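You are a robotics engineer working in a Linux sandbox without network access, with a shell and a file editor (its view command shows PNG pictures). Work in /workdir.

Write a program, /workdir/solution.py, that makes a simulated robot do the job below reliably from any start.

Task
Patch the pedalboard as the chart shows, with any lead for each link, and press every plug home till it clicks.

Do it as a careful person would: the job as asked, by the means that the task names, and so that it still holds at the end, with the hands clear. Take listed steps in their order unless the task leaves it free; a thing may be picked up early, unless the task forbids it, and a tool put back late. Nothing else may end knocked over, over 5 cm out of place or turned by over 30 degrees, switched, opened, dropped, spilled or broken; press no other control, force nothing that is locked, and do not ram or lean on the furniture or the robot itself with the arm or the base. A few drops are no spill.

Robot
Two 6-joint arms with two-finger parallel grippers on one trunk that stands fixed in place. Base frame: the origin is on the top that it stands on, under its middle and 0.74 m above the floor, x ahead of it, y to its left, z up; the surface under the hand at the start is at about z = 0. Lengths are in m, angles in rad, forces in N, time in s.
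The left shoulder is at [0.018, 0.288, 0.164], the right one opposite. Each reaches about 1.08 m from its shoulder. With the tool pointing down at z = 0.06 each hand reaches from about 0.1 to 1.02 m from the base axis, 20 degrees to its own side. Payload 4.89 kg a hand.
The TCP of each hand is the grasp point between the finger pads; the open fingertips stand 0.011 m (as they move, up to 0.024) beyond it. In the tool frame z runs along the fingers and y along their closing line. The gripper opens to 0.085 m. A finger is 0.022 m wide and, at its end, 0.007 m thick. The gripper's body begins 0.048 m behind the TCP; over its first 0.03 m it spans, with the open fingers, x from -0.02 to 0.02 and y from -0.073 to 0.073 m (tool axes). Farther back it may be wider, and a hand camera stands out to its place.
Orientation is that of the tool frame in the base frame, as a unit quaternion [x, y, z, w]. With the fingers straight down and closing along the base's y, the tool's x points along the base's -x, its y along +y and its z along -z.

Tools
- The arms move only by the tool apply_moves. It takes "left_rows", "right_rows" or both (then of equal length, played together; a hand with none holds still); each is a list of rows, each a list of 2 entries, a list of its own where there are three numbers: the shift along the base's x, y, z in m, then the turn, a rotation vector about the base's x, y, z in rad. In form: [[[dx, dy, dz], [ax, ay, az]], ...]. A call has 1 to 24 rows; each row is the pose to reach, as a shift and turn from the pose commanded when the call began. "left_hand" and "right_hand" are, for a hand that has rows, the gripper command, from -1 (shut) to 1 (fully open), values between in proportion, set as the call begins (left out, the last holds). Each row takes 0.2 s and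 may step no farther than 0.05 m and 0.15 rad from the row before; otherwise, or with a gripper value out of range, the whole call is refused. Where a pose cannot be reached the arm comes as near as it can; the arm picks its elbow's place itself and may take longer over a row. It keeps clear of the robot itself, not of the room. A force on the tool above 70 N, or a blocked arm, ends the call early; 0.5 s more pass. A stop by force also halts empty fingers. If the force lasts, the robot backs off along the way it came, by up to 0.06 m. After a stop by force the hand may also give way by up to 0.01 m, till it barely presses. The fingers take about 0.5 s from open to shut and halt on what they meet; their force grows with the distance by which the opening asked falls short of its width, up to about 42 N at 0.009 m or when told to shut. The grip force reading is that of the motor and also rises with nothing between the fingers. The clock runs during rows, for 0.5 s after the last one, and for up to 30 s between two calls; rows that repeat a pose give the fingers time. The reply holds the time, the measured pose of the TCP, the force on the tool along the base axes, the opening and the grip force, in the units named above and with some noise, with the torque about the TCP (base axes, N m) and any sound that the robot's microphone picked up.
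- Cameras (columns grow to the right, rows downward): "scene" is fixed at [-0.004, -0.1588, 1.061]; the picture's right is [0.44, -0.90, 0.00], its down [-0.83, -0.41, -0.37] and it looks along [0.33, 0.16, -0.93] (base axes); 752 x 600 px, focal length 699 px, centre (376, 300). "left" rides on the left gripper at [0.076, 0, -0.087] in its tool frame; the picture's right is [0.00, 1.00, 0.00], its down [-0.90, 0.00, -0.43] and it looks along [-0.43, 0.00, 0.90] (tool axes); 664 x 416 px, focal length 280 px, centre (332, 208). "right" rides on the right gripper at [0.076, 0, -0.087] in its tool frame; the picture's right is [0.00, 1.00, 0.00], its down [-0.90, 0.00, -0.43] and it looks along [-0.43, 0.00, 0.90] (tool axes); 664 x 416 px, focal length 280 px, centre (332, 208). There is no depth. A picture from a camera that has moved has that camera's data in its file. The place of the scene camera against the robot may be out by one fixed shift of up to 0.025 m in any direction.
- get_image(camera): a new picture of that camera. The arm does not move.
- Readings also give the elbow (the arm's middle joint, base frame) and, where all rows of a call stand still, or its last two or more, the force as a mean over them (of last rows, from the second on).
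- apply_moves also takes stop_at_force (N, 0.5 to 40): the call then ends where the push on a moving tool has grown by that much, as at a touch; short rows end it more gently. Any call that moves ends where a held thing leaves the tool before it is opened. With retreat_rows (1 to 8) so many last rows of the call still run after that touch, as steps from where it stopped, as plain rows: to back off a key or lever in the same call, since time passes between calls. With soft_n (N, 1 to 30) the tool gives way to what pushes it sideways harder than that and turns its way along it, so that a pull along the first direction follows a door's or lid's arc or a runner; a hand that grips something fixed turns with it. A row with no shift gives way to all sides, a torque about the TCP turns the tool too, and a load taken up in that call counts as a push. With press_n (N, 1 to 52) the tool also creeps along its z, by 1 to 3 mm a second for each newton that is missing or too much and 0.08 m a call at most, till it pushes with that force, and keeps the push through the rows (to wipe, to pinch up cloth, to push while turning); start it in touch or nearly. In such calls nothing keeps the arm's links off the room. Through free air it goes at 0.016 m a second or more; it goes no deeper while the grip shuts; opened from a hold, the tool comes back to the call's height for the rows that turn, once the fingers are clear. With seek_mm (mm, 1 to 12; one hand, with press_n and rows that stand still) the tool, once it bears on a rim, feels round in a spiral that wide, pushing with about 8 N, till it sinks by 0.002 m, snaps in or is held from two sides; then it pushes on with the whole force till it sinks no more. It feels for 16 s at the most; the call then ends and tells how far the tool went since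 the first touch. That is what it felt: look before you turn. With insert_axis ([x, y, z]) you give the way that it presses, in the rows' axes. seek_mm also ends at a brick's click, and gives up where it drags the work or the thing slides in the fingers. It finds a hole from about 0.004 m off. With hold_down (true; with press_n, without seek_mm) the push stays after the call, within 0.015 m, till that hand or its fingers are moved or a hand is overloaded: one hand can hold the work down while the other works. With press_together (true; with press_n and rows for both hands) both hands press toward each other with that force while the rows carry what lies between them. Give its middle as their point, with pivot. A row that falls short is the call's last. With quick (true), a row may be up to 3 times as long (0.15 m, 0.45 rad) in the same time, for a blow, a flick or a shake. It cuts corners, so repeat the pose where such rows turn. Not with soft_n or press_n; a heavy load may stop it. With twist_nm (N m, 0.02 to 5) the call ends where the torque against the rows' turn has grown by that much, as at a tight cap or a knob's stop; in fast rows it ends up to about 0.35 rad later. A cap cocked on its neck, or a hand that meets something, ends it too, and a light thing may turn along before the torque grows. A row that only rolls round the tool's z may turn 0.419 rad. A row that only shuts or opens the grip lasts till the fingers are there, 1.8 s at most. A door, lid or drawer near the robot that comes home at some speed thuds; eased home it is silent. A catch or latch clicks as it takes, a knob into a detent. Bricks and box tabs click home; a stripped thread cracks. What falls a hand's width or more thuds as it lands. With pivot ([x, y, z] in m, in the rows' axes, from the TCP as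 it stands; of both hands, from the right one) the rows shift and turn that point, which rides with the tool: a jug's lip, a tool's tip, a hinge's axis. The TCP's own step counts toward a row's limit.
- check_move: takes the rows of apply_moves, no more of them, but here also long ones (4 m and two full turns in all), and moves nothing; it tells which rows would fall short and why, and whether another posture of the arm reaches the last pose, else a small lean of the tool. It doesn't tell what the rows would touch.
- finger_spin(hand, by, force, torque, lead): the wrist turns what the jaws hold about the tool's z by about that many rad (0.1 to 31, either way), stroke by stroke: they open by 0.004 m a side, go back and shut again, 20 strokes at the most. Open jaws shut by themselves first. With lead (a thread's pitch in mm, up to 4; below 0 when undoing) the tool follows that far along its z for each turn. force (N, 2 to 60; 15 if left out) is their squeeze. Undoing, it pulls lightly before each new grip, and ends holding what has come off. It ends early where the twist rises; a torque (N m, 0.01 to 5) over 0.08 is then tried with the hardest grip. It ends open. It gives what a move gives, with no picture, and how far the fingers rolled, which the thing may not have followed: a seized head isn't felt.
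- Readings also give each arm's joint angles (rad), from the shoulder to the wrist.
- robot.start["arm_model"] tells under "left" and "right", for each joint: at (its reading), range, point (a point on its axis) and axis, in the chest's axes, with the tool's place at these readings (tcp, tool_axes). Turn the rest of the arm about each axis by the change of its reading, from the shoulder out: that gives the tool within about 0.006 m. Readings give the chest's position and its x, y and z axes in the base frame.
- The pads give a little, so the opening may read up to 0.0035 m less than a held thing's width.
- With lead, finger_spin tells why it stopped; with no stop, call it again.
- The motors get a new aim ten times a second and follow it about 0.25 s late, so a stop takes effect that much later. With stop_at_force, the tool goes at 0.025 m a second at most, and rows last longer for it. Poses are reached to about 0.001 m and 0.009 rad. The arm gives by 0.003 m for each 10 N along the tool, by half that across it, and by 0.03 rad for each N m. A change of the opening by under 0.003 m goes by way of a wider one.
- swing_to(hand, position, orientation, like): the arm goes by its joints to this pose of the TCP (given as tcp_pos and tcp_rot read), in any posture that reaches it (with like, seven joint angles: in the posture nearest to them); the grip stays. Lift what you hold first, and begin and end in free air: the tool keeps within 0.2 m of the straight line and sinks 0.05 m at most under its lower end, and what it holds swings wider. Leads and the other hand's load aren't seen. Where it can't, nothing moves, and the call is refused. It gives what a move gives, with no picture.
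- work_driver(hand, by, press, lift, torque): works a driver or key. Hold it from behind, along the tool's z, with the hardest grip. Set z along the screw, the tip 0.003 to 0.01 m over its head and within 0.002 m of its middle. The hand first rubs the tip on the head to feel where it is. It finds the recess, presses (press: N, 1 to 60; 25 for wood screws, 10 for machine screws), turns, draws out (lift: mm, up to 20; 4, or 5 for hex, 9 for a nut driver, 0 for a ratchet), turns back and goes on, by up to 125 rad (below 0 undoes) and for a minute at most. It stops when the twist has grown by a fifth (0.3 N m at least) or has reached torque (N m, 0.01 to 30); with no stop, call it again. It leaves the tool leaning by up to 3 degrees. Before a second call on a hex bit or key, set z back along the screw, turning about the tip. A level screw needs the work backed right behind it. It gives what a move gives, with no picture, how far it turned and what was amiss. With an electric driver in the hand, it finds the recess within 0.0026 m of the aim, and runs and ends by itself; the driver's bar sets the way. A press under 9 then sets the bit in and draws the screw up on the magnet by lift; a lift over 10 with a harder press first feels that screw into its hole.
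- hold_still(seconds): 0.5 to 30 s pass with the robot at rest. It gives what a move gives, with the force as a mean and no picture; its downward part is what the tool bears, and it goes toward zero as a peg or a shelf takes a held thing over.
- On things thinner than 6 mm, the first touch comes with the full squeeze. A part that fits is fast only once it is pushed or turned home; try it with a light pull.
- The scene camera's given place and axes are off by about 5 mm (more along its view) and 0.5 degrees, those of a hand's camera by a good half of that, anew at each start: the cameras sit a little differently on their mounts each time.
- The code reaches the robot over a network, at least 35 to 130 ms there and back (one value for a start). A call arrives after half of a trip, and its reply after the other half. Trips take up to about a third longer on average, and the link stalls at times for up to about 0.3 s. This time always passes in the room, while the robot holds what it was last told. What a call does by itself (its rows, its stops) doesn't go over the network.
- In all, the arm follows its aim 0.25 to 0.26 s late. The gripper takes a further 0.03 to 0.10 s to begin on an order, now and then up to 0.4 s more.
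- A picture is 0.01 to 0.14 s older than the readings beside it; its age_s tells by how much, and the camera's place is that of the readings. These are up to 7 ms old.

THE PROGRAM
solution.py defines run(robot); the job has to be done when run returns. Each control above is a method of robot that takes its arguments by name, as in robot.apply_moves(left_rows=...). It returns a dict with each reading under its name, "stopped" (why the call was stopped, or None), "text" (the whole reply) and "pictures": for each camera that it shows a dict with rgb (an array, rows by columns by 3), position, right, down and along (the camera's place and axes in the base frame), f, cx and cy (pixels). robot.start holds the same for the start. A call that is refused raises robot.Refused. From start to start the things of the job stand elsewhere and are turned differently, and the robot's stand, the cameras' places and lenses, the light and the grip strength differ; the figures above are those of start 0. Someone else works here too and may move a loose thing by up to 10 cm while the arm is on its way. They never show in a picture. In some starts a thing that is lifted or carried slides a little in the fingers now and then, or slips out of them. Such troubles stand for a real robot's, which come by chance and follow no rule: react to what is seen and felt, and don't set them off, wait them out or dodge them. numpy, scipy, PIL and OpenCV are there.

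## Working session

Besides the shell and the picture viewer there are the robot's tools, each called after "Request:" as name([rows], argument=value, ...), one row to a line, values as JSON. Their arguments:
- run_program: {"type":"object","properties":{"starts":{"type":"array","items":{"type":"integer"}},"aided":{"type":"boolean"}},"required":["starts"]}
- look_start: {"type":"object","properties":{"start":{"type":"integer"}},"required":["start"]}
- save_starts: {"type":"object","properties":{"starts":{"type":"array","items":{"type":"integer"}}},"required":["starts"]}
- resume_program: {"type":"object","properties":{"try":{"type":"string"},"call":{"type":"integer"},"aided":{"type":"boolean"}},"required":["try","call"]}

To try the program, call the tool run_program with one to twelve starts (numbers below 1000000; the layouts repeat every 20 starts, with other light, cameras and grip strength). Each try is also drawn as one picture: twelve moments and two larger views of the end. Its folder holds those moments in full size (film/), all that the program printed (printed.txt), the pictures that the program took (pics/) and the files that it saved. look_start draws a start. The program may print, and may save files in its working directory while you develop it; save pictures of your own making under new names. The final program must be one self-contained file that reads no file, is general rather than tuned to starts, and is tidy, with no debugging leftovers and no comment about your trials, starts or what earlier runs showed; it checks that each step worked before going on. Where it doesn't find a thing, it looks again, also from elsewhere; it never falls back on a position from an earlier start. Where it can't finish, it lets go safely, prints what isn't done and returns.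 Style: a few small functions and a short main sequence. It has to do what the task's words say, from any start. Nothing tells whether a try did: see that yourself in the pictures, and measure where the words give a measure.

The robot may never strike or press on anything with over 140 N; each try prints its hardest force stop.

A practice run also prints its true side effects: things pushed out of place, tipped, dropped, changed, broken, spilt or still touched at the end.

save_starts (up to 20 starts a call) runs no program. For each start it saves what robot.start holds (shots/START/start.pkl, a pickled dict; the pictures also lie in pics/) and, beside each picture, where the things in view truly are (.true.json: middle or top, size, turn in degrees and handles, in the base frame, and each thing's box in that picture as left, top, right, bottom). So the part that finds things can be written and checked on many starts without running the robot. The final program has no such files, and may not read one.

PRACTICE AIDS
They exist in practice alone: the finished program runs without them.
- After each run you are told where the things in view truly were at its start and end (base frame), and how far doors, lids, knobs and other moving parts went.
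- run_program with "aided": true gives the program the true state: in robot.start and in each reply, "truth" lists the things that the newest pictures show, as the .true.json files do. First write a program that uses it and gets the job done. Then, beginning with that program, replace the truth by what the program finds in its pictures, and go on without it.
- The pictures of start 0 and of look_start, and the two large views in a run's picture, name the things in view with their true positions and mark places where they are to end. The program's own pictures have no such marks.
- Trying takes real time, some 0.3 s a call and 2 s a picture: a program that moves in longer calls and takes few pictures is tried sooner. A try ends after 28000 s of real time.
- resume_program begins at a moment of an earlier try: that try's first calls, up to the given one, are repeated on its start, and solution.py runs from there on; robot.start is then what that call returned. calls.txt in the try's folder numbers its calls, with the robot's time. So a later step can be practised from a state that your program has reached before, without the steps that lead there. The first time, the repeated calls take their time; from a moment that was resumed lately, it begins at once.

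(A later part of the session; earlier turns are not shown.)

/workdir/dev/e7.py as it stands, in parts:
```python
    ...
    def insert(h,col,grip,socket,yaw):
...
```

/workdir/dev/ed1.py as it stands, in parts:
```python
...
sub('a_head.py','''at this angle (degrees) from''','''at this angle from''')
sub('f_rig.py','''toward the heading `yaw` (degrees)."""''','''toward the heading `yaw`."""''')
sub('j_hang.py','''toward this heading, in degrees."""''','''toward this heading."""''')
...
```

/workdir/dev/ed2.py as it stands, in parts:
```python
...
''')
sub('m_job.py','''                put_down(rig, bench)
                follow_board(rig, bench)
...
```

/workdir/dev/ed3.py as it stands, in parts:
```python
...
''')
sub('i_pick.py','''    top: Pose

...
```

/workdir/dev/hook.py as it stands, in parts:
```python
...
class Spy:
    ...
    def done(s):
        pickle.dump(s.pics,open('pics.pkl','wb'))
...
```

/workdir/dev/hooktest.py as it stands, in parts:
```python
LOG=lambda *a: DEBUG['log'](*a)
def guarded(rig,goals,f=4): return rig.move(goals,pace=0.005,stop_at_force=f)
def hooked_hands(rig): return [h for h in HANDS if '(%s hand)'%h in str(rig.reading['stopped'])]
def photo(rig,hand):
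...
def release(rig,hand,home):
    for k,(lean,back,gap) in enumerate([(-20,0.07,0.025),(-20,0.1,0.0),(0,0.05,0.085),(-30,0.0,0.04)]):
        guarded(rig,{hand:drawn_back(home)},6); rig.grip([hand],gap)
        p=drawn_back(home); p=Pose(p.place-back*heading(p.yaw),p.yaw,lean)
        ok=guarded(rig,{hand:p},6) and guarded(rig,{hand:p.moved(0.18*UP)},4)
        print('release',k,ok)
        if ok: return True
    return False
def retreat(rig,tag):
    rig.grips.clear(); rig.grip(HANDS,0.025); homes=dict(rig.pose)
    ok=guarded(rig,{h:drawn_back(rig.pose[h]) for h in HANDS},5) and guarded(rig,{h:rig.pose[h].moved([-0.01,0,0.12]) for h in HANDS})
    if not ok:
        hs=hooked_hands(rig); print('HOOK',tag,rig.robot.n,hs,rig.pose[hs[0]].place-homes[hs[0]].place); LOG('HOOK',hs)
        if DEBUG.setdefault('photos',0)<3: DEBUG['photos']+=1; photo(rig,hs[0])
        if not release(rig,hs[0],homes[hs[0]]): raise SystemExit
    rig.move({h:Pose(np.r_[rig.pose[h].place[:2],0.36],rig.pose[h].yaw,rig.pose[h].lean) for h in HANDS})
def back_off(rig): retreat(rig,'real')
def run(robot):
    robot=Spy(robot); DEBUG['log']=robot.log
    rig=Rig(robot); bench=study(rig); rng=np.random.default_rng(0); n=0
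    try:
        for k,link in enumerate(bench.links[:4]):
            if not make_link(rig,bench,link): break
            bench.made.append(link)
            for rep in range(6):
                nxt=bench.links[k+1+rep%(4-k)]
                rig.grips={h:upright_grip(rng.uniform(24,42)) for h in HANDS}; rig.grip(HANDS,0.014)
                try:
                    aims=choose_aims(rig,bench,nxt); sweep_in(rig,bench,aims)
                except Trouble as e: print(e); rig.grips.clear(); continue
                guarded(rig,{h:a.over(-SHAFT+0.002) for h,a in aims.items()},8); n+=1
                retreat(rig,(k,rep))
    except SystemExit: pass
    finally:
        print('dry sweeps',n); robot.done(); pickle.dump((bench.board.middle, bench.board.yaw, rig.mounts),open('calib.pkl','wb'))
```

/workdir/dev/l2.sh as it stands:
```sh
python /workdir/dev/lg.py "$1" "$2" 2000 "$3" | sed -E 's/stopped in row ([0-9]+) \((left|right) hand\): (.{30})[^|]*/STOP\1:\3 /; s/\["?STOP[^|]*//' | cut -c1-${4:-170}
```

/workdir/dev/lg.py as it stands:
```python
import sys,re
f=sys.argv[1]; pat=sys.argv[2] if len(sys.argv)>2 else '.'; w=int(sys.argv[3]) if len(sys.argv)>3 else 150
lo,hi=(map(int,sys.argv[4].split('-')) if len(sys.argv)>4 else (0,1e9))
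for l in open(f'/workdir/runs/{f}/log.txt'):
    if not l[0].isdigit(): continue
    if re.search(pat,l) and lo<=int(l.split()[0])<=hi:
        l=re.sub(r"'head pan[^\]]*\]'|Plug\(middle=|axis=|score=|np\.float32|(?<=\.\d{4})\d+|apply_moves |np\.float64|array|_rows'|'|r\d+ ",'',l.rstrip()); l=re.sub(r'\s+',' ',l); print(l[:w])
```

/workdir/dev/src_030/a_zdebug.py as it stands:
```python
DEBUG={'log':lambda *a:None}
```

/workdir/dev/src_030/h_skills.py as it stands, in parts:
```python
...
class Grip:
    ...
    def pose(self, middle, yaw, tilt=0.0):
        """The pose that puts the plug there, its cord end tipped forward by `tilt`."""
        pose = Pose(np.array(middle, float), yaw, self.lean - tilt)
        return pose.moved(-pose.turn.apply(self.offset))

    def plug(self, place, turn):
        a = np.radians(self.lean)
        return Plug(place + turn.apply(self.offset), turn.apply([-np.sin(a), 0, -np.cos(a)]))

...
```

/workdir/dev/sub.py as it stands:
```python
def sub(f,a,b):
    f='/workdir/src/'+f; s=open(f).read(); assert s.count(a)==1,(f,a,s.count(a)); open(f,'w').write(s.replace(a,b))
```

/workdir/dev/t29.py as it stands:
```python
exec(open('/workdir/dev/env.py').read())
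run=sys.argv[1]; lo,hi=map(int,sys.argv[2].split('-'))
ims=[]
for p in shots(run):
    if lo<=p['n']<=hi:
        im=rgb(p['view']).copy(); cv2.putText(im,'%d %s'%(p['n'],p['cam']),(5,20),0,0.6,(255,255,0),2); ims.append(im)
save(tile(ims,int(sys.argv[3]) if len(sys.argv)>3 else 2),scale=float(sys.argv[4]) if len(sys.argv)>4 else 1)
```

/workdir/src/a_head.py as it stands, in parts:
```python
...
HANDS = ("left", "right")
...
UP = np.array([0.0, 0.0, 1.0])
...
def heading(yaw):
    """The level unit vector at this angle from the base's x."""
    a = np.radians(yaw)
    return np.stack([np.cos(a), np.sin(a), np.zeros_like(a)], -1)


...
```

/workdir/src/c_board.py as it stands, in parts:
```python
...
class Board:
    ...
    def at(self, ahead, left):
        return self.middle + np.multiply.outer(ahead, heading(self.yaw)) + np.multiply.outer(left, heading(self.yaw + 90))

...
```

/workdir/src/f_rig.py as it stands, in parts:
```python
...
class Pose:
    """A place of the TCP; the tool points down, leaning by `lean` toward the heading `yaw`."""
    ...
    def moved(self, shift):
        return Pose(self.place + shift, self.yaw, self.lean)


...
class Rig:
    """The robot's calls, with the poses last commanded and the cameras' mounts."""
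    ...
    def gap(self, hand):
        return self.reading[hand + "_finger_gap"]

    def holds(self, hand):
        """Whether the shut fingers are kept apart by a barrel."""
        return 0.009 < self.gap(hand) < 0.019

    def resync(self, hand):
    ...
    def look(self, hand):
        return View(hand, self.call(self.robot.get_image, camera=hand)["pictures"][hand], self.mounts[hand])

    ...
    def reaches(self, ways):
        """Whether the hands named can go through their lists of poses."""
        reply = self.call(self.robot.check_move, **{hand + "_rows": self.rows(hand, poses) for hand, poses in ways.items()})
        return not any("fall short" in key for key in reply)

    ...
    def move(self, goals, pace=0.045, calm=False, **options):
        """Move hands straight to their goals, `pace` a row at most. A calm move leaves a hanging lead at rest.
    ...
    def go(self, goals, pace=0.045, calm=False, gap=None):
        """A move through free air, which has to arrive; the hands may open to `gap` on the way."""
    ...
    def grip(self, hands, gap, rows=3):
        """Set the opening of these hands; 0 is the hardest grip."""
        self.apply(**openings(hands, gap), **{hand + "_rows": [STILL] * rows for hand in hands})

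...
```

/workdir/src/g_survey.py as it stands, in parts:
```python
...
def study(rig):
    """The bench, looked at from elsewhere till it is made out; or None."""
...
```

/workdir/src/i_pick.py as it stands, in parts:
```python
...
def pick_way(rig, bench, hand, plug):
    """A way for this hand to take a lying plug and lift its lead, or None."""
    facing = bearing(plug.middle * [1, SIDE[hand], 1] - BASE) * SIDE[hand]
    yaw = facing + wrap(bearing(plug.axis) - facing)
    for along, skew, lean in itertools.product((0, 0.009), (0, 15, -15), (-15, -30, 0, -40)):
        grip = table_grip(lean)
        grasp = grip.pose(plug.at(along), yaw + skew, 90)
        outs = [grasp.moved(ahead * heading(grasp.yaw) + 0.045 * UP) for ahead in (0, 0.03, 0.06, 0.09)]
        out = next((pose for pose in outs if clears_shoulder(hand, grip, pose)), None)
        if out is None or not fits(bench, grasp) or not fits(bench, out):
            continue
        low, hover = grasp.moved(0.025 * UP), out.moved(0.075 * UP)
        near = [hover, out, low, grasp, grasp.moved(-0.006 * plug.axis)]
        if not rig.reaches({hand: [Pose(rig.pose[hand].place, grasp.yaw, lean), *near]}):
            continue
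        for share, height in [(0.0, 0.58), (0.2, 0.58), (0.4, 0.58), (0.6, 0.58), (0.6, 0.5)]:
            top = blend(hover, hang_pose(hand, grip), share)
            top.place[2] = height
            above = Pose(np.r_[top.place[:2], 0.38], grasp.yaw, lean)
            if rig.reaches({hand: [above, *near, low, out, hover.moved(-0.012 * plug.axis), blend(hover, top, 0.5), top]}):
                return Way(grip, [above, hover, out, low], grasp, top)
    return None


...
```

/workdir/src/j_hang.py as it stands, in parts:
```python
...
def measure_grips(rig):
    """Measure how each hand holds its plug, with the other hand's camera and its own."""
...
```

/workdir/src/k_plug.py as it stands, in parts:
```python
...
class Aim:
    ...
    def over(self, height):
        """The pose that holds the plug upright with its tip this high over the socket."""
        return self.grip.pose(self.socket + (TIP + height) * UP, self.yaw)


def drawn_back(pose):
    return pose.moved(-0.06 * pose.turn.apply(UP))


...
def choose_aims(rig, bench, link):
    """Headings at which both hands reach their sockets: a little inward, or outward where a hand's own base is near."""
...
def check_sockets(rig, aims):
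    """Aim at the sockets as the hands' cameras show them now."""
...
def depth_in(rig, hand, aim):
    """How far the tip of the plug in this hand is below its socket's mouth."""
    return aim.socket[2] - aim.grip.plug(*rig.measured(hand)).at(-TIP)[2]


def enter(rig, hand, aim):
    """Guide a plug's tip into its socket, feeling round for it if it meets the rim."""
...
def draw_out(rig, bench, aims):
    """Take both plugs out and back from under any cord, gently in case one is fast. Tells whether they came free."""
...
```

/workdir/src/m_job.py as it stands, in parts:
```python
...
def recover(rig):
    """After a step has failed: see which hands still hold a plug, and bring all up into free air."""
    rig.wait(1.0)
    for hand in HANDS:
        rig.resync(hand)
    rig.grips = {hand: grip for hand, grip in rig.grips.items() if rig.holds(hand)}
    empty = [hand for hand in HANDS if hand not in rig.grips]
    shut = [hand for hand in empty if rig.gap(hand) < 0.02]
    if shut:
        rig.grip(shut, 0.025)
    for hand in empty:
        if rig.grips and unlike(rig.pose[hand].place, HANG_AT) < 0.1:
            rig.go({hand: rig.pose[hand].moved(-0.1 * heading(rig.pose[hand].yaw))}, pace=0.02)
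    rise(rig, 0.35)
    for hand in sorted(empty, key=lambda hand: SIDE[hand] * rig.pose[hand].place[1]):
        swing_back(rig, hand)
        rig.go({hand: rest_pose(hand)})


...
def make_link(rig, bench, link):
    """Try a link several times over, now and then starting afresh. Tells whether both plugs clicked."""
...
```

Request:
run_program(starts=[17,3,12,1], aided=true)

```text
start 17: the program ran to its end; ended at 1134 s after 848 calls; force stops 0; side effects: none; picture: runs/034_start17/film.png
truly, at the start (base frame, m): red patch lead middle [0.544, 0.388, 0.003]; red jack plug middle [0.447, 0.461, 0.007], turned -116.0 degrees; red jack plug middle [0.427, 0.421, 0.007], turned -116.0 degrees; yellow patch lead middle [0.31, 0.324, 0.003]; yellow jack plug middle [0.189, 0.314, 0.007], turned -75.0 degrees; yellow jack plug middle [0.2, 0.271, 0.007], turned -75.0 degrees; purple patch lead middle [0.318, -0.172, 0.003]; purple jack plug middle [0.198, -0.15, 0.007], turned -90.0 degrees; purple jack plug middle [0.198, -0.194, 0.007], turned -90.0 degrees; grey patch lead middle [0.545, -0.261, 0.003]; grey jack plug middle [0.431, -0.222, 0.007], turned -98.0 degrees; grey jack plug middle [0.425, -0.265, 0.007], turned -98.0 degrees; pink patch lead middle [0.281, -0.411, 0.003]; pink jack plug middle [0.192, -0.329, 0.007], turned -122.0 degrees; pink jack plug middle [0.169, -0.367, 0.007], turned -122.0 degrees; patch chart middle [0.659, 0.116, 0.133], turned -93.0 degrees
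truly, at the end (base frame, m): red patch lead middle [0.544, 0.388, 0.003]; red jack plug middle [0.447, 0.461, 0.007], turned -116.0 degrees; red jack plug middle [0.427, 0.421, 0.007], turned -116.0 degrees; yellow patch lead middle [0.413, 0.092, 0.172]; yellow jack plug middle [0.403, 0.006, 0.071], turned -7.0 degrees; yellow jack plug middle [0.408, 0.196, 0.071], turned 174.0 degrees; purple patch lead middle [0.419, 0.065, 0.163]; purple jack plug middle [0.402, -0.038, 0.071], turned 7.0 degrees; purple jack plug middle [0.407, 0.162, 0.071], turned -162.0 degrees; grey patch lead middle [0.417, 0.024, 0.172]; grey jack plug middle [0.401, -0.072, 0.071], turned 5.0 degrees; grey jack plug middle [0.406, 0.118, 0.071], turned -162.0 degrees; pink patch lead middle [0.408, 0.136, 0.167]; pink jack plug middle [0.404, 0.04, 0.071], turned 22.0 degrees; pink jack plug middle [0.409, 0.239, 0.071], turned -158.0 degrees; pedalboard middle [0.362, 0.102, 0.039], turned -92.0 degrees
dry sweeps 24

start 3: the program ran to its end; ended at 1142 s after 932 calls; force stops 0; side effects: none; picture: runs/034_start3/film.png
truly, at the start (base frame, m): red patch lead middle [0.454, 0.375, 0.003]; red jack plug middle [0.335, 0.399, 0.007], turned -90.0 degrees; red jack plug middle [0.335, 0.355, 0.007], turned -90.0 degrees; yellow patch lead middle [0.221, 0.245, 0.003]; yellow jack plug middle [0.11, 0.196, 0.007], turned -56.0 degrees; yellow jack plug middle [0.135, 0.159, 0.007], turned -56.0 degrees; purple patch lead middle [0.222, -0.244, 0.003]; purple jack plug middle [0.129, -0.168, 0.007], turned -121.0 degrees; purple jack plug middle [0.106, -0.205, 0.007], turned -121.0 degrees; grey patch lead middle [0.413, -0.39, 0.003]; grey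 jack plug middle [0.334, -0.298, 0.007], turned -129.0 degrees; grey jack plug middle [0.306, -0.333, 0.007], turned -129.0 degrees; pink patch lead middle [0.282, -0.358, 0.003]; pink jack plug middle [0.2, -0.269, 0.007], turned -126.0 degrees; pink jack plug middle [0.174, -0.305, 0.007], turned -126.0 degrees; patch chart middle [0.529, 0.1, 0.133], turned -85.0 degrees
truly, at the end (base frame, m): red patch lead middle [0.309, 0.032, 0.137]; red jack plug middle [0.32, -0.061, 0.071], turned -27.0 degrees; red jack plug middle [0.347, 0.127, 0.071], turned 166.0 degrees; yellow patch lead middle [0.295, -0.045, 0.104]; yellow jack plug middle [0.309, -0.138, 0.071], turned -27.0 degrees; yellow jack plug middle [0.335, 0.05, 0.071], turned 164.0 degrees; purple patch lead middle [0.363, 0.065, 0.17]; purple jack plug middle [0.325, -0.027, 0.072], turned 4.0 degrees; purple jack plug middle [0.353, 0.171, 0.071], turned -158.0 degrees; grey patch lead middle [0.356, -0.008, 0.168]; grey jack plug middle [0.314, -0.104, 0.071], turned 2.0 degrees; grey jack plug middle [0.342, 0.094, 0.071], turned -172.0 degrees; pink patch lead middle [0.323, -0.027, 0.081]; pedalboard middle [0.29, 0.04, 0.039], turned -98.0 degrees; patch chart middle [0.529, 0.1, 0.133], turned -85.0 degrees; valve shield middle [0.37, 0.476, 0.029], turned -90.0 degrees
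Trying again: the hanging plug does not come to rest in the fingers
dry sweeps 24

start 12: the program ran to its end; ended at 1104 s after 844 calls; force stops 0; side effects: none; picture: runs/034_start12/film.png
truly, at the start (base frame, m): red patch lead middle [0.473, 0.422, 0.003]; red jack plug middle [0.352, 0.408, 0.007], turned -73.0 degrees; red jack plug middle [0.365, 0.366, 0.007], turned -73.0 degrees; yellow patch lead middle [0.341, 0.397, 0.003]; yellow jack plug middle [0.234, 0.34, 0.007], turned -52.0 degrees; yellow jack plug middle [0.261, 0.305, 0.007], turned -52.0 degrees; purple patch lead middle [0.372, -0.21, 0.005]; purple jack plug middle [0.26, -0.182, 0.009], turned 67.0 degrees; purple jack plug middle [0.256, -0.227, 0.007], turned 106.0 degrees; grey patch lead middle [0.365, -0.33, 0.007]; grey jack plug middle [0.247, -0.314, 0.007], turned 79.0 degrees; grey jack plug middle [0.254, -0.354, 0.008], turned 109.0 degrees; pink patch lead middle [0.332, -0.515, 0.003]; pink jack plug middle [0.25, -0.426, 0.007], turned -127.0 degrees; pink jack plug middle [0.224, -0.461, 0.007], turned -127.0 degrees; patch chart middle [0.602, -0.042, 0.133], turned -94.0 degrees
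truly, at the end (base frame, m): red patch lead middle [0.329, 0.087, 0.17]; red jack plug middle [0.337, -0.008, 0.071], turned -21.0 degrees; red jack plug middle [0.326, 0.192, 0.071], turned -169.0 degrees; yellow patch lead middle [0.341, 0.397, 0.003]; yellow jack plug middle [0.234, 0.34, 0.007], turned -52.0 degrees; yellow jack plug middle [0.261, 0.305, 0.007], turned -52.0 degrees; purple patch lead middle [0.345, 0.05, 0.174]; purple jack plug middle [0.328, 0.148, 0.071], turned 23.0 degrees; purple jack plug middle [0.339, -0.042, 0.071], turned -167.0 degrees; grey patch lead middle [0.386, -0.019, 0.136]; grey jack plug middle [0.344, -0.119, 0.071], turned -173.0 degrees; grey jack plug middle [0.333, 0.07, 0.071], turned 40.0 degrees; pink patch lead middle [0.356, 0.017, 0.171]; pink jack plug middle [0.342, -0.086, 0.071], turned 15.0 degrees; pink jack plug middle [0.33, 0.114, 0.071], turned -161.0 degrees; pedalboard middle [0.29, 0.051, 0.039], turned -87.0 degrees
dry sweeps 24

start 1: the program ran to its end; ended at 1247 s after 1078 calls; force stops 0; side effects: none; picture: runs/034_start1/film.png
truly, at the start (base frame, m): red patch lead middle [0.24, 0.268, 0.038]; red jack plug middle [0.152, 0.329, 0.007], turned -114.0 degrees; yellow patch lead middle [0.359, 0.416, 0.003]; yellow jack plug middle [0.239, 0.404, 0.007], turned -74.0 degrees; yellow jack plug middle [0.251, 0.362, 0.007], turned -74.0 degrees; purple patch lead middle [0.241, -0.01, 0.003]; grey patch lead middle [0.356, -0.203, 0.003]; grey jack plug middle [0.24, -0.238, 0.007], turned -63.0 degrees; grey jack plug middle [0.26, -0.277, 0.007], turned -63.0 degrees; pink patch lead middle [0.448, -0.405, 0.003]; pink jack plug middle [0.343,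 -0.344, 0.007], turned -110.0 degrees; pink jack plug middle [0.329, -0.386, 0.007], turned -110.0 degrees; patch chart middle [0.596, -0.04, 0.133], turned -83.0 degrees; pedalboard middle [0.308, 0.105, 0.039], turned -87.0 degrees
truly, at the end (base frame, m): red patch lead middle [0.24, 0.268, 0.038]; red jack plug middle [0.152, 0.329, 0.007], turned -114.0 degrees; yellow patch lead middle [0.387, 0.142, 0.166]; yellow jack plug middle [0.345, 0.246, 0.071], turned -126.0 degrees; yellow jack plug middle [0.355, 0.046, 0.071], turned -24.0 degrees; purple patch lead middle [0.395, 0.031, 0.162]; purple jack plug middle [0.361, -0.065, 0.071], turned 12.0 degrees; purple jack plug middle [0.352, 0.124, 0.071], turned -159.0 degrees; grey patch lead middle [0.392, 0.073, 0.161]; grey jack plug middle [0.359, -0.032, 0.071], turned 9.0 degrees; grey jack plug middle [0.349, 0.168, 0.071], turned -159.0 degrees; pink patch lead middle [0.391, 0.11, 0.164]; pink jack plug middle [0.357, 0.012, 0.071], turned 33.0 degrees; pink jack plug middle [0.347, 0.202, 0.071], turned -145.0 degrees; pedalboard middle [0.308, 0.105, 0.039], turned -87.0 degrees; patch chart middle [0.596, -0.04, 0.133], turned -83.0 degrees
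Trying again: a plug sits badly in the fingers
HOOK real 838 ['right'] [-0.0063 -0.0017  0.0029]
release 0 True
HOOK (3, 1) 929 ['left'] [-0.0034 -0.0006  0.0038]
release 0 True
dry sweeps 24
```

```bash
cd /workdir && export OMP_NUM_THREADS=1; sh dev/l2.sh 034_start3 'loose|hover|TROUBLE|take_plug.*-1.0|heard: th|far ' 0-999 330; sh dev/l2.sh 034_start1 '.' 835-839 260
```

```text
45 t38.4 loose [0.144 0.162] 34 0.69 [ 0.344 -0.304] -41 0.68 [0.345 0.352] 0 0.72 [0.346 0.395] 0 0.75 [0.119 0.199] 33 0.54 [ 0.316 -0.338] -38 0.67 [ 0.181 -0.31 ] -36 0.71 [ 0.138 -0.173] -30 0.64 [ 0.114 -0.209] -31 0.48 [ 0.208 -0.275] -39 0.71
51 t49.9 hover ([0.1436, 0.1622, 0.007 ]), ([0.8241, 0.5664, 0. ]), (0.6928)) [([0.1447, 0.1625, 0.007 ]), ([0.8315, 0.5556, 0. ]), (0.5863)), ([0.1177, 0.202 , 0.007 ]), ([0.8241, 0.5664, 0. ]), (0.4776))]
57 t55.3 take_plug {left_hand: -1.0, left: 4} | l [0.1523 0.1648 0.0305] F[-0.7, 0.6, 0.7] g0.0139
65 t69.7 far ([0.2845, 0.0068, 0.2721]), ([0.0789, 0.1217, 0.9894]), (0.6963)) ([0.2899, 0.0042, 0.2725]), ([0.0251, 0.0286, 0.9993]), (0.6796))
76 t88.0 far ([ 0.2788, -0.0035, 0.2817]), ([0.1994, 0.0522, 0.9785]), (0.7069)) ([ 0.2791, -0.0042, 0.2816]), ([0.2062, 0.0509, 0.9772]), (0.6950))
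241 t296.0 loose [ 0.342 -0.304] -37 0.68 [0.345 0.352] -1 0.73 [0.345 0.395] 0 0.74 [ 0.315 -0.338] -38 0.65 [ 0.182 -0.31 ] -38 0.72 [ 0.136 -0.17 ] -30 0.68 [ 0.115 -0.209] -31 0.47 [ 0.207 -0.274] -39 0.70
247 t307.1 hover ([ 0.3422, -0.3041, 0.007 ]), ([ 0.7934, -0.6088, 0. ]), (0.6795)) [([ 0.1821, -0.3087, 0.007 ]), ([ 0.8013, -0.5983, 0. ]), (0.6017)), ([ 0.2086, -0.2729, 0.007 ]), ([ 0.7934, -0.6088, 0. ]), (0.5922)), ([ 0.3421, -0.3046, 0.007 ]), ([ 0.7934, -0.6088, 0. ]), (0.5662)), ([ 0.3146, -0.3391, 0.007 ]), ([ 0.7853, 
253 t312.5 take_plug {right_hand: -1.0, right: 4} | r [ 0.3482 -0.3071 0.0296] F[-0.1, 0.2, 0.7] g0.0140
262 t329.9 far ([0.2748, 0.0041, 0.2785]), ([0.0364, 0.0097, 0.9993]), (0.6003)) ([ 0.2968, -0.0082, 0.2772]), ([ 0.0455, -0.0764, 0.996 ]), (0.6119))
273 t347.8 far ([0.2775, 0.011 , 0.2812]), ([ 0.2286, -0.0243, 0.9732]), (0.6482)) ([0.2753, 0.006 , 0.2832]), ([ 0.1936, -0.0729, 0.9784]), (0.6485))
435 t553.5 loose [ 0.182 -0.311] -35 0.70 [0.345 0.351] 0 0.73 [0.345 0.395] 0 0.73 [ 0.208 -0.274] -39 0.71 [ 0.137 -0.174] -30 0.67 [ 0.112 -0.212] -30 0.42
453 t565.3 hover ([ 0.1818, -0.311 , 0.007 ]), ([ 0.8166, -0.5771, 0. ]), (0.7014)) [([ 0.2067, -0.2766, 0.007 ]), ([ 0.7771, -0.6293, 0. ]), (0.5644)), ([ 0.1808, -0.3084, 0.007 ]), ([ 0.8013, -0.5983, 0. ]), (0.5358)), ([ 0.1346, -0.1745, 0.007 ]), ([ 0.8526, -0.5225, 0. ]), (0.5200)), ([ 0.1124, -0.2125, 0.007 ]), ([ 0.8594, 
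469 t571.8 take_plug {right_hand: -1.0, right: 4} | r [ 0.2048 -0.3221 0.0285] F[0.0, 0.2, 2.5] g0.0118
472 t574.7 take_plug {right: 2} | r [ 0.2875 -0.3532 0.1498] F[0.0, -1.1, -1.0] g0.0066
477 t586.5 far ([0.2443, 0.0033, 0.2758]), ([0.1222, 0.018 , 0.9923]), (0.7101)) ([ 0.2945, -0.0043, 0.2751]), ([-0.0268, 0.0581, 0.998 ]), (0.6815))
498 t617.9 TROUBLE the hanging plug does not come to rest in the fingers
499 t619.5 recover hold_still {seconds: 1.0} [heard: thud, thud]
514 t631.9 loose [0.345 0.352] 0 0.70 [0.346 0.396] 0 0.75 [ 0.137 -0.173] -29 0.68 [ 0.114 -0.209] -30 0.49
520 t642.7 hover ([0.3455, 0.3516, 0.007 ]), ([1., 0., 0.]), (0.7025)) [([0.3456, 0.3564, 0.007 ]), ([ 0.9997, -0.0262, 0. ]), (0.5426)), ([0.3462, 0.3956, 0.007 ]), ([0.9997, 0.0262, 0. ]), (0.4685))]
526 t648.1 take_plug {left_hand: -1.0, left: 4} | l [0.3516 0.3564 0.0284] F[-0.4, 0.1, -0.7] g0.0141
529 t650.6 take_plug {left: 2} | l [0.3529 0.3565 0.149 ] F[0.8, -0.1, -1.0] g0.0141
534 t661.5 far ([ 0.3166, -0.0135, 0.2792]), ([-0.0871, 0.0301, 0.9957]), (0.7491)) ([0.2621, 0.018 , 0.272 ]), ([ 0.0858, -0.0637, 0.9943]), (0.6846))
548 t682.3 far ([ 0.278 , -0.0026, 0.2817]), ([0.2157, 0.0828, 0.9729]), (0.7218)) ([ 0.2777, -0.0027, 0.2822]), ([0.2136, 0.0821, 0.9735]), (0.7149))
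578 t720.4 enter {right: 6, stop_at_force: 8} STOP5:the force on the tool changed  | r [ 0.3132 -0.061 0.1255] F[-0.9, -0.3, 1.2] g0.0142
589 t736.0 press {left: 2, stop_at_force: 22} STOP2:the force on the tool changed  | l [0.3386 0.1308 0.096 ] F[4.8, -1.5, -8.0] g0.0137
723 t890.3 loose [ 0.138 -0.172] -29 0.64 [ 0.111 -0.211] -30 0.43
729 t900.4 hover ([ 0.1378, -0.1723, 0.007 ]), ([ 0.866, -0.5 , 0. ]), (0.6394)) [([ 0.1165, -0.2103, 0.007 ]), ([ 0.8725, -0.4886, 0. ]), (0.6128)), ([ 0.1393, -0.1728, 0.007 ]), ([ 0.866, -0.5 , 0. ]), (0.5735))]
734 t904.3 take_plug {right: 6, stop_at_force: 10} | r [ 0.1414 -0.1714 0.0251] F[-0.6, -0.1, -1.0] g0.0348
735 t905.9 take_plug {right_hand: -1.0, right: 4} | r [ 0.1413 -0.1714 0.025 ] F[0.0, 0.2, 0.0] g0.0139
743 t920.5 far ([ 0.3156, -0.0068, 0.2765]), ([-0.1101, 0.0185, 0.9937]), (0.7117)) ([ 0.2567, -0.0083, 0.2731]), ([0.0598, 0.0252, 0.9979]), (0.7112))
760 t946.1 far ([0.279 , 0.0094, 0.2825]), ([ 0.1654, -0.0002, 0.9862]), (0.6732)) ([0.2785, 0.0084, 0.2834]), ([ 0.1539, -0.0254, 0.9878]), (0.6862))
788 t981.7 shake_free {right: 5, stop_at_force: 10} STOP4:the force on the tool changed  | r [ 0.3128 -0.0288 0.1002] F[-0.8, -0.2, 2.8] g0.0138
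792 t985.4 shake_free {right: 6, stop_at_force: 10} STOP5:the force on the tool changed  | r [ 0.3137 -0.0299 0.0999] F[-0.8, 0.4, 1.7] g0.0132
835 t1002.3 press {left: 2, stop_at_force: 22} | l [0.3385 0.2441 0.0971] F[1.8, 1.6, 24.1] g0.0137
835 t1002.3 home depth 0.0305 8
836 t1003.1 press {left: 1} | l [0.3385 0.2442 0.0971] F[3.8, -0.5, 7.5] g0.0137
837 t1005.0 retreat {left_hand: -0.4117, right_hand: -0.4117, left: 3, right: 3} | l [0.3384 0.2443 0.097 ] F[-0.3, 1.6, -0.6] g0.0255 | r [0.347 0.0436 0.0969] F[-4.0, 2.5, 0.5] g0.0249
838 t1006.5 guarded {left: 13, right: 13, stop_at_force: 5} STOP4:the force on the tool changed  | l [0.3322 0.2428 0.1037] F[-0.2, 0.3, 0.6] g0.0255 | r [0.3424 0.0406 0.0997] F[-2.4, 3.2, -0.3] g0.0249
838 t1006.5 HOOK [right]
839 t1006.5 pic scene photo
```

View /workdir/runs/034_start3/film.png

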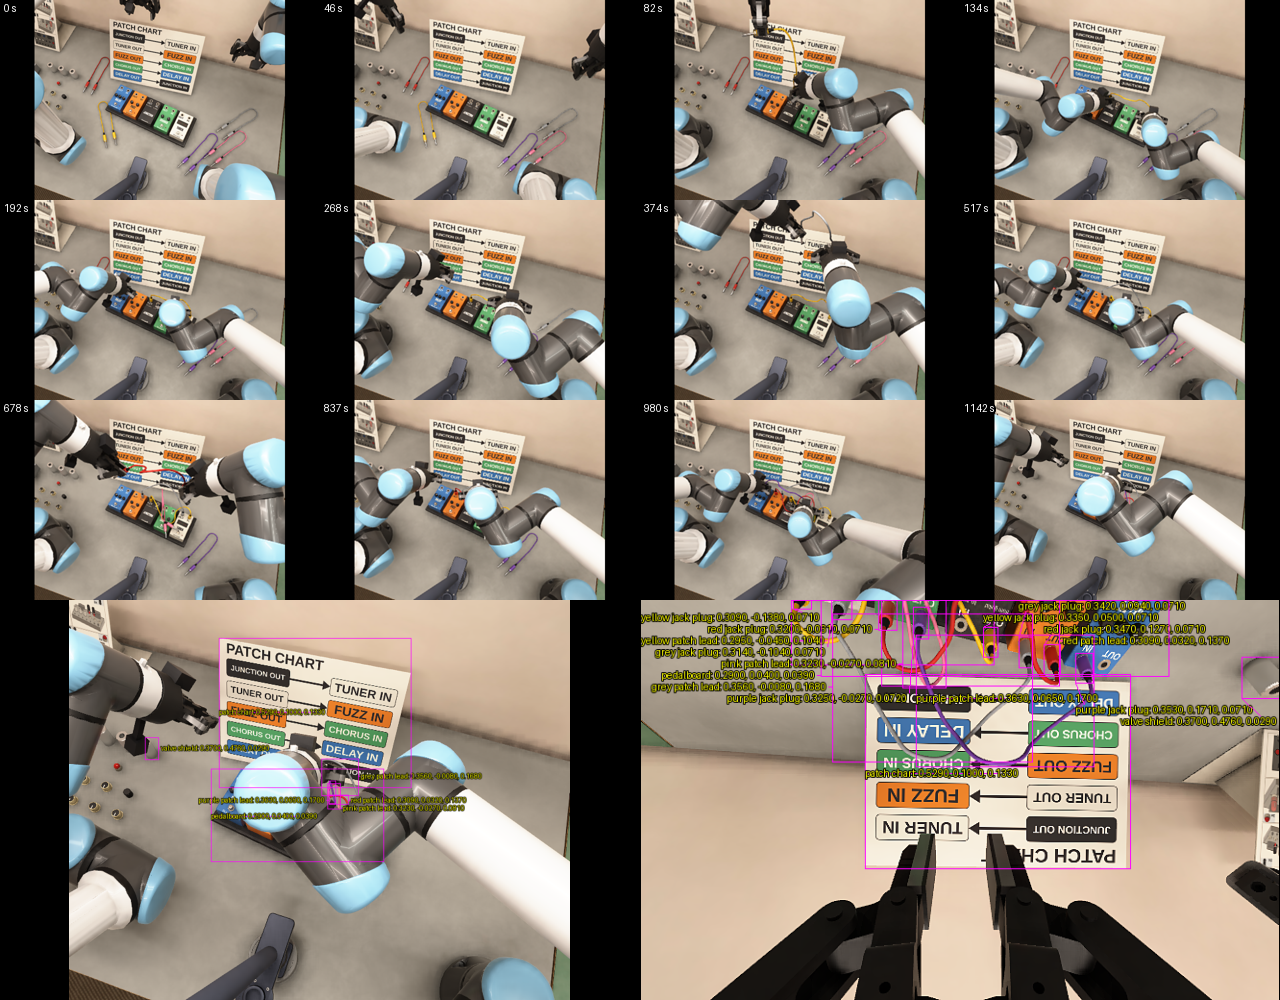

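```bash
cd /workdir && export OMP_NUM_THREADS=1; sh dev/l2.sh 034_start3 'pick_way|take_plug' 454-474 120 | cut -c1-110;  sh dev/l2.sh 034_start3 'lean|far|catch|close_in .l' 474-500 200; python dev/t29.py 034_start3 474-498 3 0.7
```

```text
454 t565.3 pick_way check_move {right: 6} ["right hand would fall short: row 3, 4, 5, 6 (row 3: the arm would 
455 t565.3 pick_way check_move {right: 6} ["right hand would fall short: row 4, 5, 6 (row 4: the arm would mee
456 t565.3 pick_way check_move {right: 6} ["right hand would fall short: row 4, 5, 6 (row 4: the arm would mee
457 t565.3 pick_way check_move {right: 6} ["right hand would fall short: row 3, 4, 5, 6 (row 3: the arm would 
458 t565.3 pick_way check_move {right: 6} ["right hand would fall short: row 5, 6 (row 5: the arm would meet t
459 t565.3 pick_way check_move {right: 6} ["right hand would fall short: row 4, 5, 6 (row 4: the arm would mee
460 t565.3 pick_way check_move {right: 6} ["right hand would fall short: row 3, 4, 5, 6 (row 3: the arm would 
461 t565.3 pick_way check_move {right: 6} ["right hand would fall short: row 4, 5, 6 (row 4: the arm would mee
462 t565.3 pick_way check_move {right: 6} ["right hand would fall short: row 4, 5, 6 (row 4: the arm would mee
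463 t565.3 pick_way check_move {right: 6} ["right hand would fall short: row 3, 4, 5, 6 (row 3: the arm would 
464 t565.3 pick_way check_move {right: 6} [every row is in reach]
465 t565.3 pick_way check_move {right: 11} [every row is in reach]
466 t567.3 take_plug {right: 2} | r [ 0.2867 -0.352 0.0721] F[-0.1, 0.4, -0.4] g0.0349
467 t568.5 take_plug {right: 3} | r [ 0.2038 -0.3168 0.0538] F[0.1, 0.0, 0.2] g0.0349
468 t570.2 take_plug {right: 6, stop_at_force: 10} | r [ 0.204 -0.3219 0.0278] F[-0.5, 0.3, -0.1] g0.0349
469 t571.8 take_plug {right_hand: -1.0, right: 4} | r [ 0.2048 -0.3221 0.0285] F[0.0, 0.2, 2.5] g0.0118
470 t572.6 take_plug {right: 1} | r [ 0.2032 -0.3217 0.0533] F[0.2, -1.4, -0.6] g0.0066
471 t573.7 take_plug {right: 3} | r [ 0.287 -0.3557 0.0734] F[0.3, 0.1, -0.4] g0.0066
472 t574.7 take_plug {right: 2} | r [ 0.2875 -0.3532 0.1498] F[0.0, -1.1, -1.0] g0.0066
473 t579.2 take_plug {right: 20} | r [ 0.2865 -0.3545 0.5807] F[-0.4, 0.0, -0.5] g0.0066
474 t584.4 catch {right: 23} | r [ 0.2519 -0.0669 0.6161] F[-0.9, 0.2, 0.5] g0.0066
477 t586.5 far ([0.2443, 0.0033, 0.2758]), ([0.1222, 0.018 , 0.9923]), (0.7101)) ([ 0.2945, -0.0043, 0.2751]), ([-0.0268, 0.0581, 0.998 ]), (0.6815))
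478 t591.5 catch {left: 2} | l [0.2515 0.0433 0.2929] F[-0.6, -0.6, 0.2] g0.0854
479 t593.4 catch {left: 7} | l [ 0.2703 -0.0016 0.2922] F[0.9, 0.4, -0.1] g0.0854
480 t595.0 catch hold_still {seconds: 1.0}
481 t595.0 lean -12.9 -11.7 -2.1 33.0 0.1553 ([ 0.2574, -0.0023, 0.2733]), ([0.0861, 0.0327, 0.9957]), (0.7012))
484 t598.9 lean 23.1 -11.5 -1.4 33.0 -4.6504 ([ 0.2665, -0.0235, 0.2719]), ([0.0494, 0.1079, 0.9929]), (0.7092))
487 t603.2 lean -12.9 4.3 -0.6 45.4693 -1.5142 ([ 0.2761, -0.0056, 0.2713]), ([0.0334, 0.0424, 0.9985]), (0.7532))
490 t607.0 lean -5.1 1.1 0.3 45.4693 2.1361 ([ 0.2713, -0.0021, 0.2716]), ([ 0.0571, -0.0166, 0.9982]), (0.7441))
493 t610.1 lean -10.5 19.7 2.2 45.4693 8.2162 ([0.2843, 0.0148, 0.2738]), ([ 0.0644, -0.128 , 0.9897]), (0.7336))
496 t613.6 lean 16.8 -3.1 -3.1 45.4693 0.3459 ([ 0.2697, -0.0094, 0.2707]), ([0.0609, 0.0187, 0.998 ]), (0.7271))
```

View /workdir/dev/a.png

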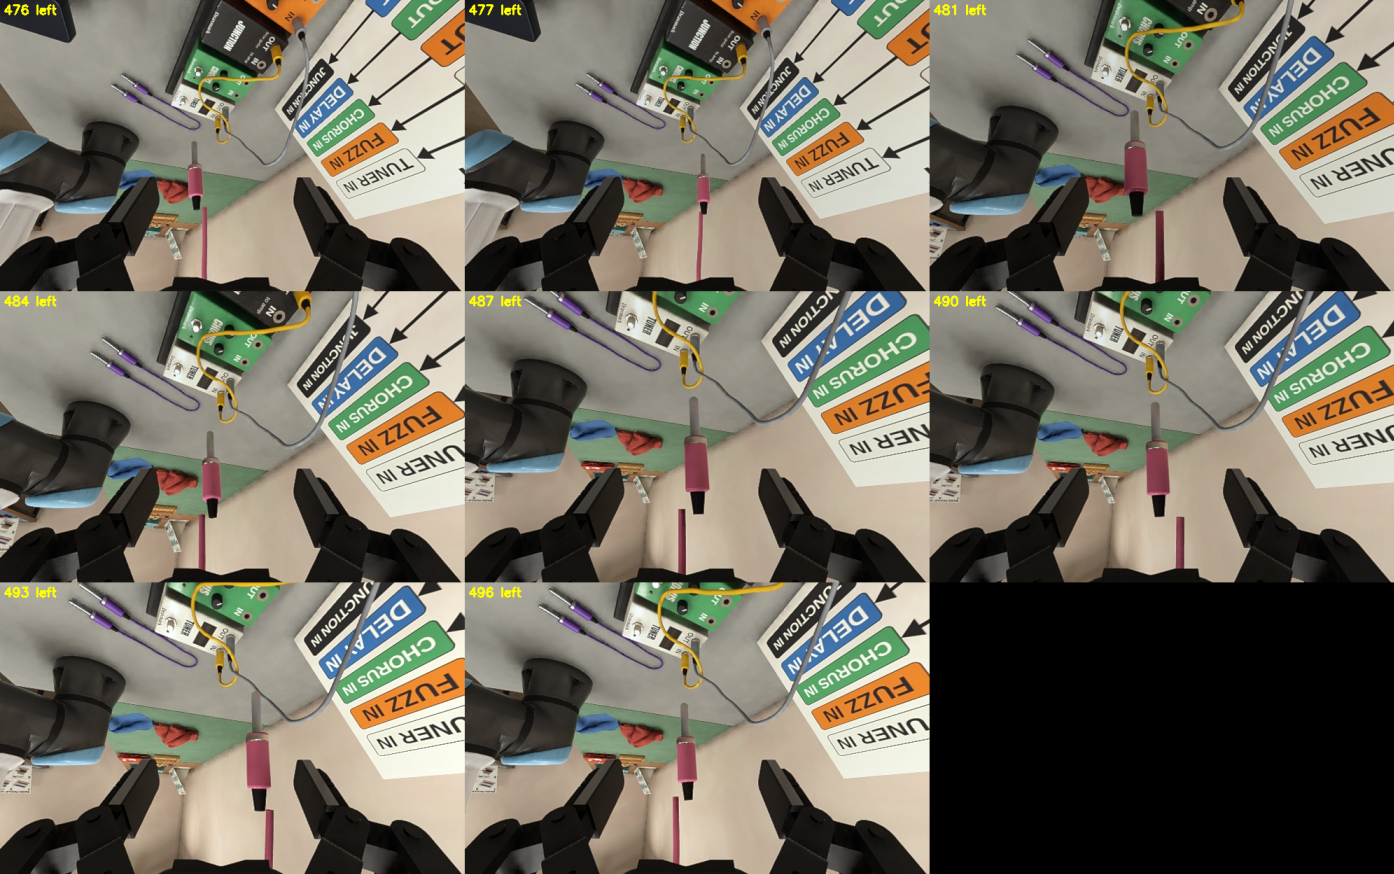

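```bash
cd /workdir && grep -h "take_plug.*_hand': -1.0" runs/033_*/log.txt | grep -o "g0\.[0-9]*" | sort | tr '\n' ' '; echo; grep -h "_hand': -1.0" runs/031_start[678]/log.txt | grep -o "g-\?0\.00[0-9]*" | tr '\n' ' '; cat > dev/ed4.py <<'EOF'
import sys; sys.path.insert(0,'/workdir/dev')
from sub import sub
sub('f_rig.py','''    def holds(self, hand):
        """Whether the shut fingers are kept apart by a barrel."""
        return 0.009 < self.gap(hand) < 0.019
''','''    def holds(self, hand, least=0.009):
        """Whether the shut fingers are kept apart by a barrel, or by any part that is at least this thick."""
        return least < self.gap(hand) < 0.019
''')
sub('m_job.py','''if rig.holds(hand)}''','''if rig.holds(hand, 0.002)}''')
sub('i_pick.py','''        grasp = grip.pose(plug.at(along), yaw + skew, 90)
''','''        grasp = grip.pose(plug.at(min(along, 0.012 + 0.0002 * lean)), yaw + skew, 90)  # leaning pads bear farther back
''')
EOF
python dev/ed4.py; python - <<'EOF'
s=open('/workdir/dev/hooktest.py').read()
s=s[:s.index('def retreat')]+'''
def retreat(rig,tag):
    rig.grip(HANDS,0.025); homes=dict(rig.pose)
    ok=guarded(rig,{h:drawn_back(rig.pose[h]) for h in HANDS},10) and guarded(rig,{h:rig.pose[h].moved([-0.01,0,0.1]) for h in HANDS},5)
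    if not ok:
        hs=hooked_hands(rig); print('HOOK',tag,rig.robot.n,hs,rig.pose[hs[0]].place-homes[hs[0]].place); LOG('HOOK',hs)
        photo(rig,hs[0])
        if not release(rig,hs[0],homes[hs[0]]): raise SystemExit
    return ok
def back_off(rig):
    rig.grips.clear(); retreat(rig,'real')
    rig.move({h:Pose(np.r_[rig.pose[h].place[:2],0.36],rig.pose[h].yaw,rig.pose[h].lean) for h in HANDS})
def sweep_in(rig, bench, aims):
    ahead = heading(bench.board.yaw); over=DEBUG.get('over',0.06)
    def ways(backs):
        return {hand: [aim.over(height).moved(shift * ahead) for height, shift in [(0.2, -back), (0.025, -back), (0.025, over), (0.03, 0)]]
                for (hand, aim), back in zip(aims.items(), backs)}
    choices = sorted(itertools.product((0.05, 0.025, 0), repeat=2), key=sum, reverse=True)
    backs = next((backs for backs in choices if rig.reaches(ways(backs))), (0, 0))
    for poses in zip(*ways(backs).values()): rig.go(dict(zip(aims, poses)), pace=0.03)
real_plug_in=plug_in
def plug_in(rig,bench,link):
    while bench.made and DEBUG.setdefault(link,0)<5:
        DEBUG[link]+=1; DEBUG['over']=[0.06,0.08][DEBUG[link]%2]
        aims=choose_aims(rig,bench,link); sweep_in(rig,bench,aims)
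        try:
            check_sockets(rig,aims)
            for h in HANDS: enter(rig,h,aims[h])
        except Trouble as e:
            print(e)
            if draw_out(rig,bench,aims): raise
            raise SystemExit
        guarded(rig,{h:rig.pose[h].moved(-(0.021-depth_in(rig,h,aims[h]))*UP) for h in HANDS},5)
        homes=dict(rig.pose); DEBUG['n']=DEBUG.get('n',0)+1
        if not retreat(rig,(len(bench.made),DEBUG[link],DEBUG['over'])): raise SystemExit
        rig.move({h:drawn_back(p) for h,p in homes.items()})
        if not rig.move({h:p.moved(-0.002*UP) for h,p in homes.items()},pace=0.005,stop_at_force=12): print('no way back'); raise SystemExit
        rig.grip(HANDS,0,4)
        if not all(rig.holds(h) for h in HANDS): print('no regrip'); raise SystemExit
        if not draw_out(rig,bench,aims): print('DRAWOUT STOP',rig.robot.n); rig.robot.get_image(camera='scene'); rig.look('left'); rig.look('right'); raise SystemExit
        measure_grips(rig)
    DEBUG['over']=0.06
    return real_plug_in(rig,bench,link)
def run(robot):
    robot=Spy(robot); DEBUG['log']=robot.log
    rig=Rig(robot); bench=study(rig)
    try:
        for link in bench.links:
            if not make_link(rig,bench,link): break
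            bench.made.append(link)
    except SystemExit: pass
    finally:
        print('cycles',DEBUG.get('n'),'links',len(bench.made)); robot.done(); pickle.dump((bench.board.middle, bench.board.yaw, rig.mounts),open('calib.pkl','wb'))
'''
open('/workdir/dev/hooktest2.py','w').write(s)
EOF
sh dev/mk.sh dev/hooktest2.py
```

```text
g0.0000 g0.0026 g0.0028 g0.0029 g0.0030 g0.0032 g0.0033 g0.0033 g0.0033 g0.0034 g0.0034 g0.0034 g0.0034 g0.0034 g0.0035 g0.0036 g0.0036 g0.0036 g0.0037 g0.0138 g0.0139 g0.0139 g0.0139 g0.0139 g0.0140 g0.0140 g0.0140 g0.0140 g0.0140 g0.0140 g0.0140 g0.0140 g0.0140 g0.0141 g0.0141 g0.0141 g0.0142 g0.0142 g0.0143 
g0.0001 g0.0000 g0.0001 g0.0002 
```

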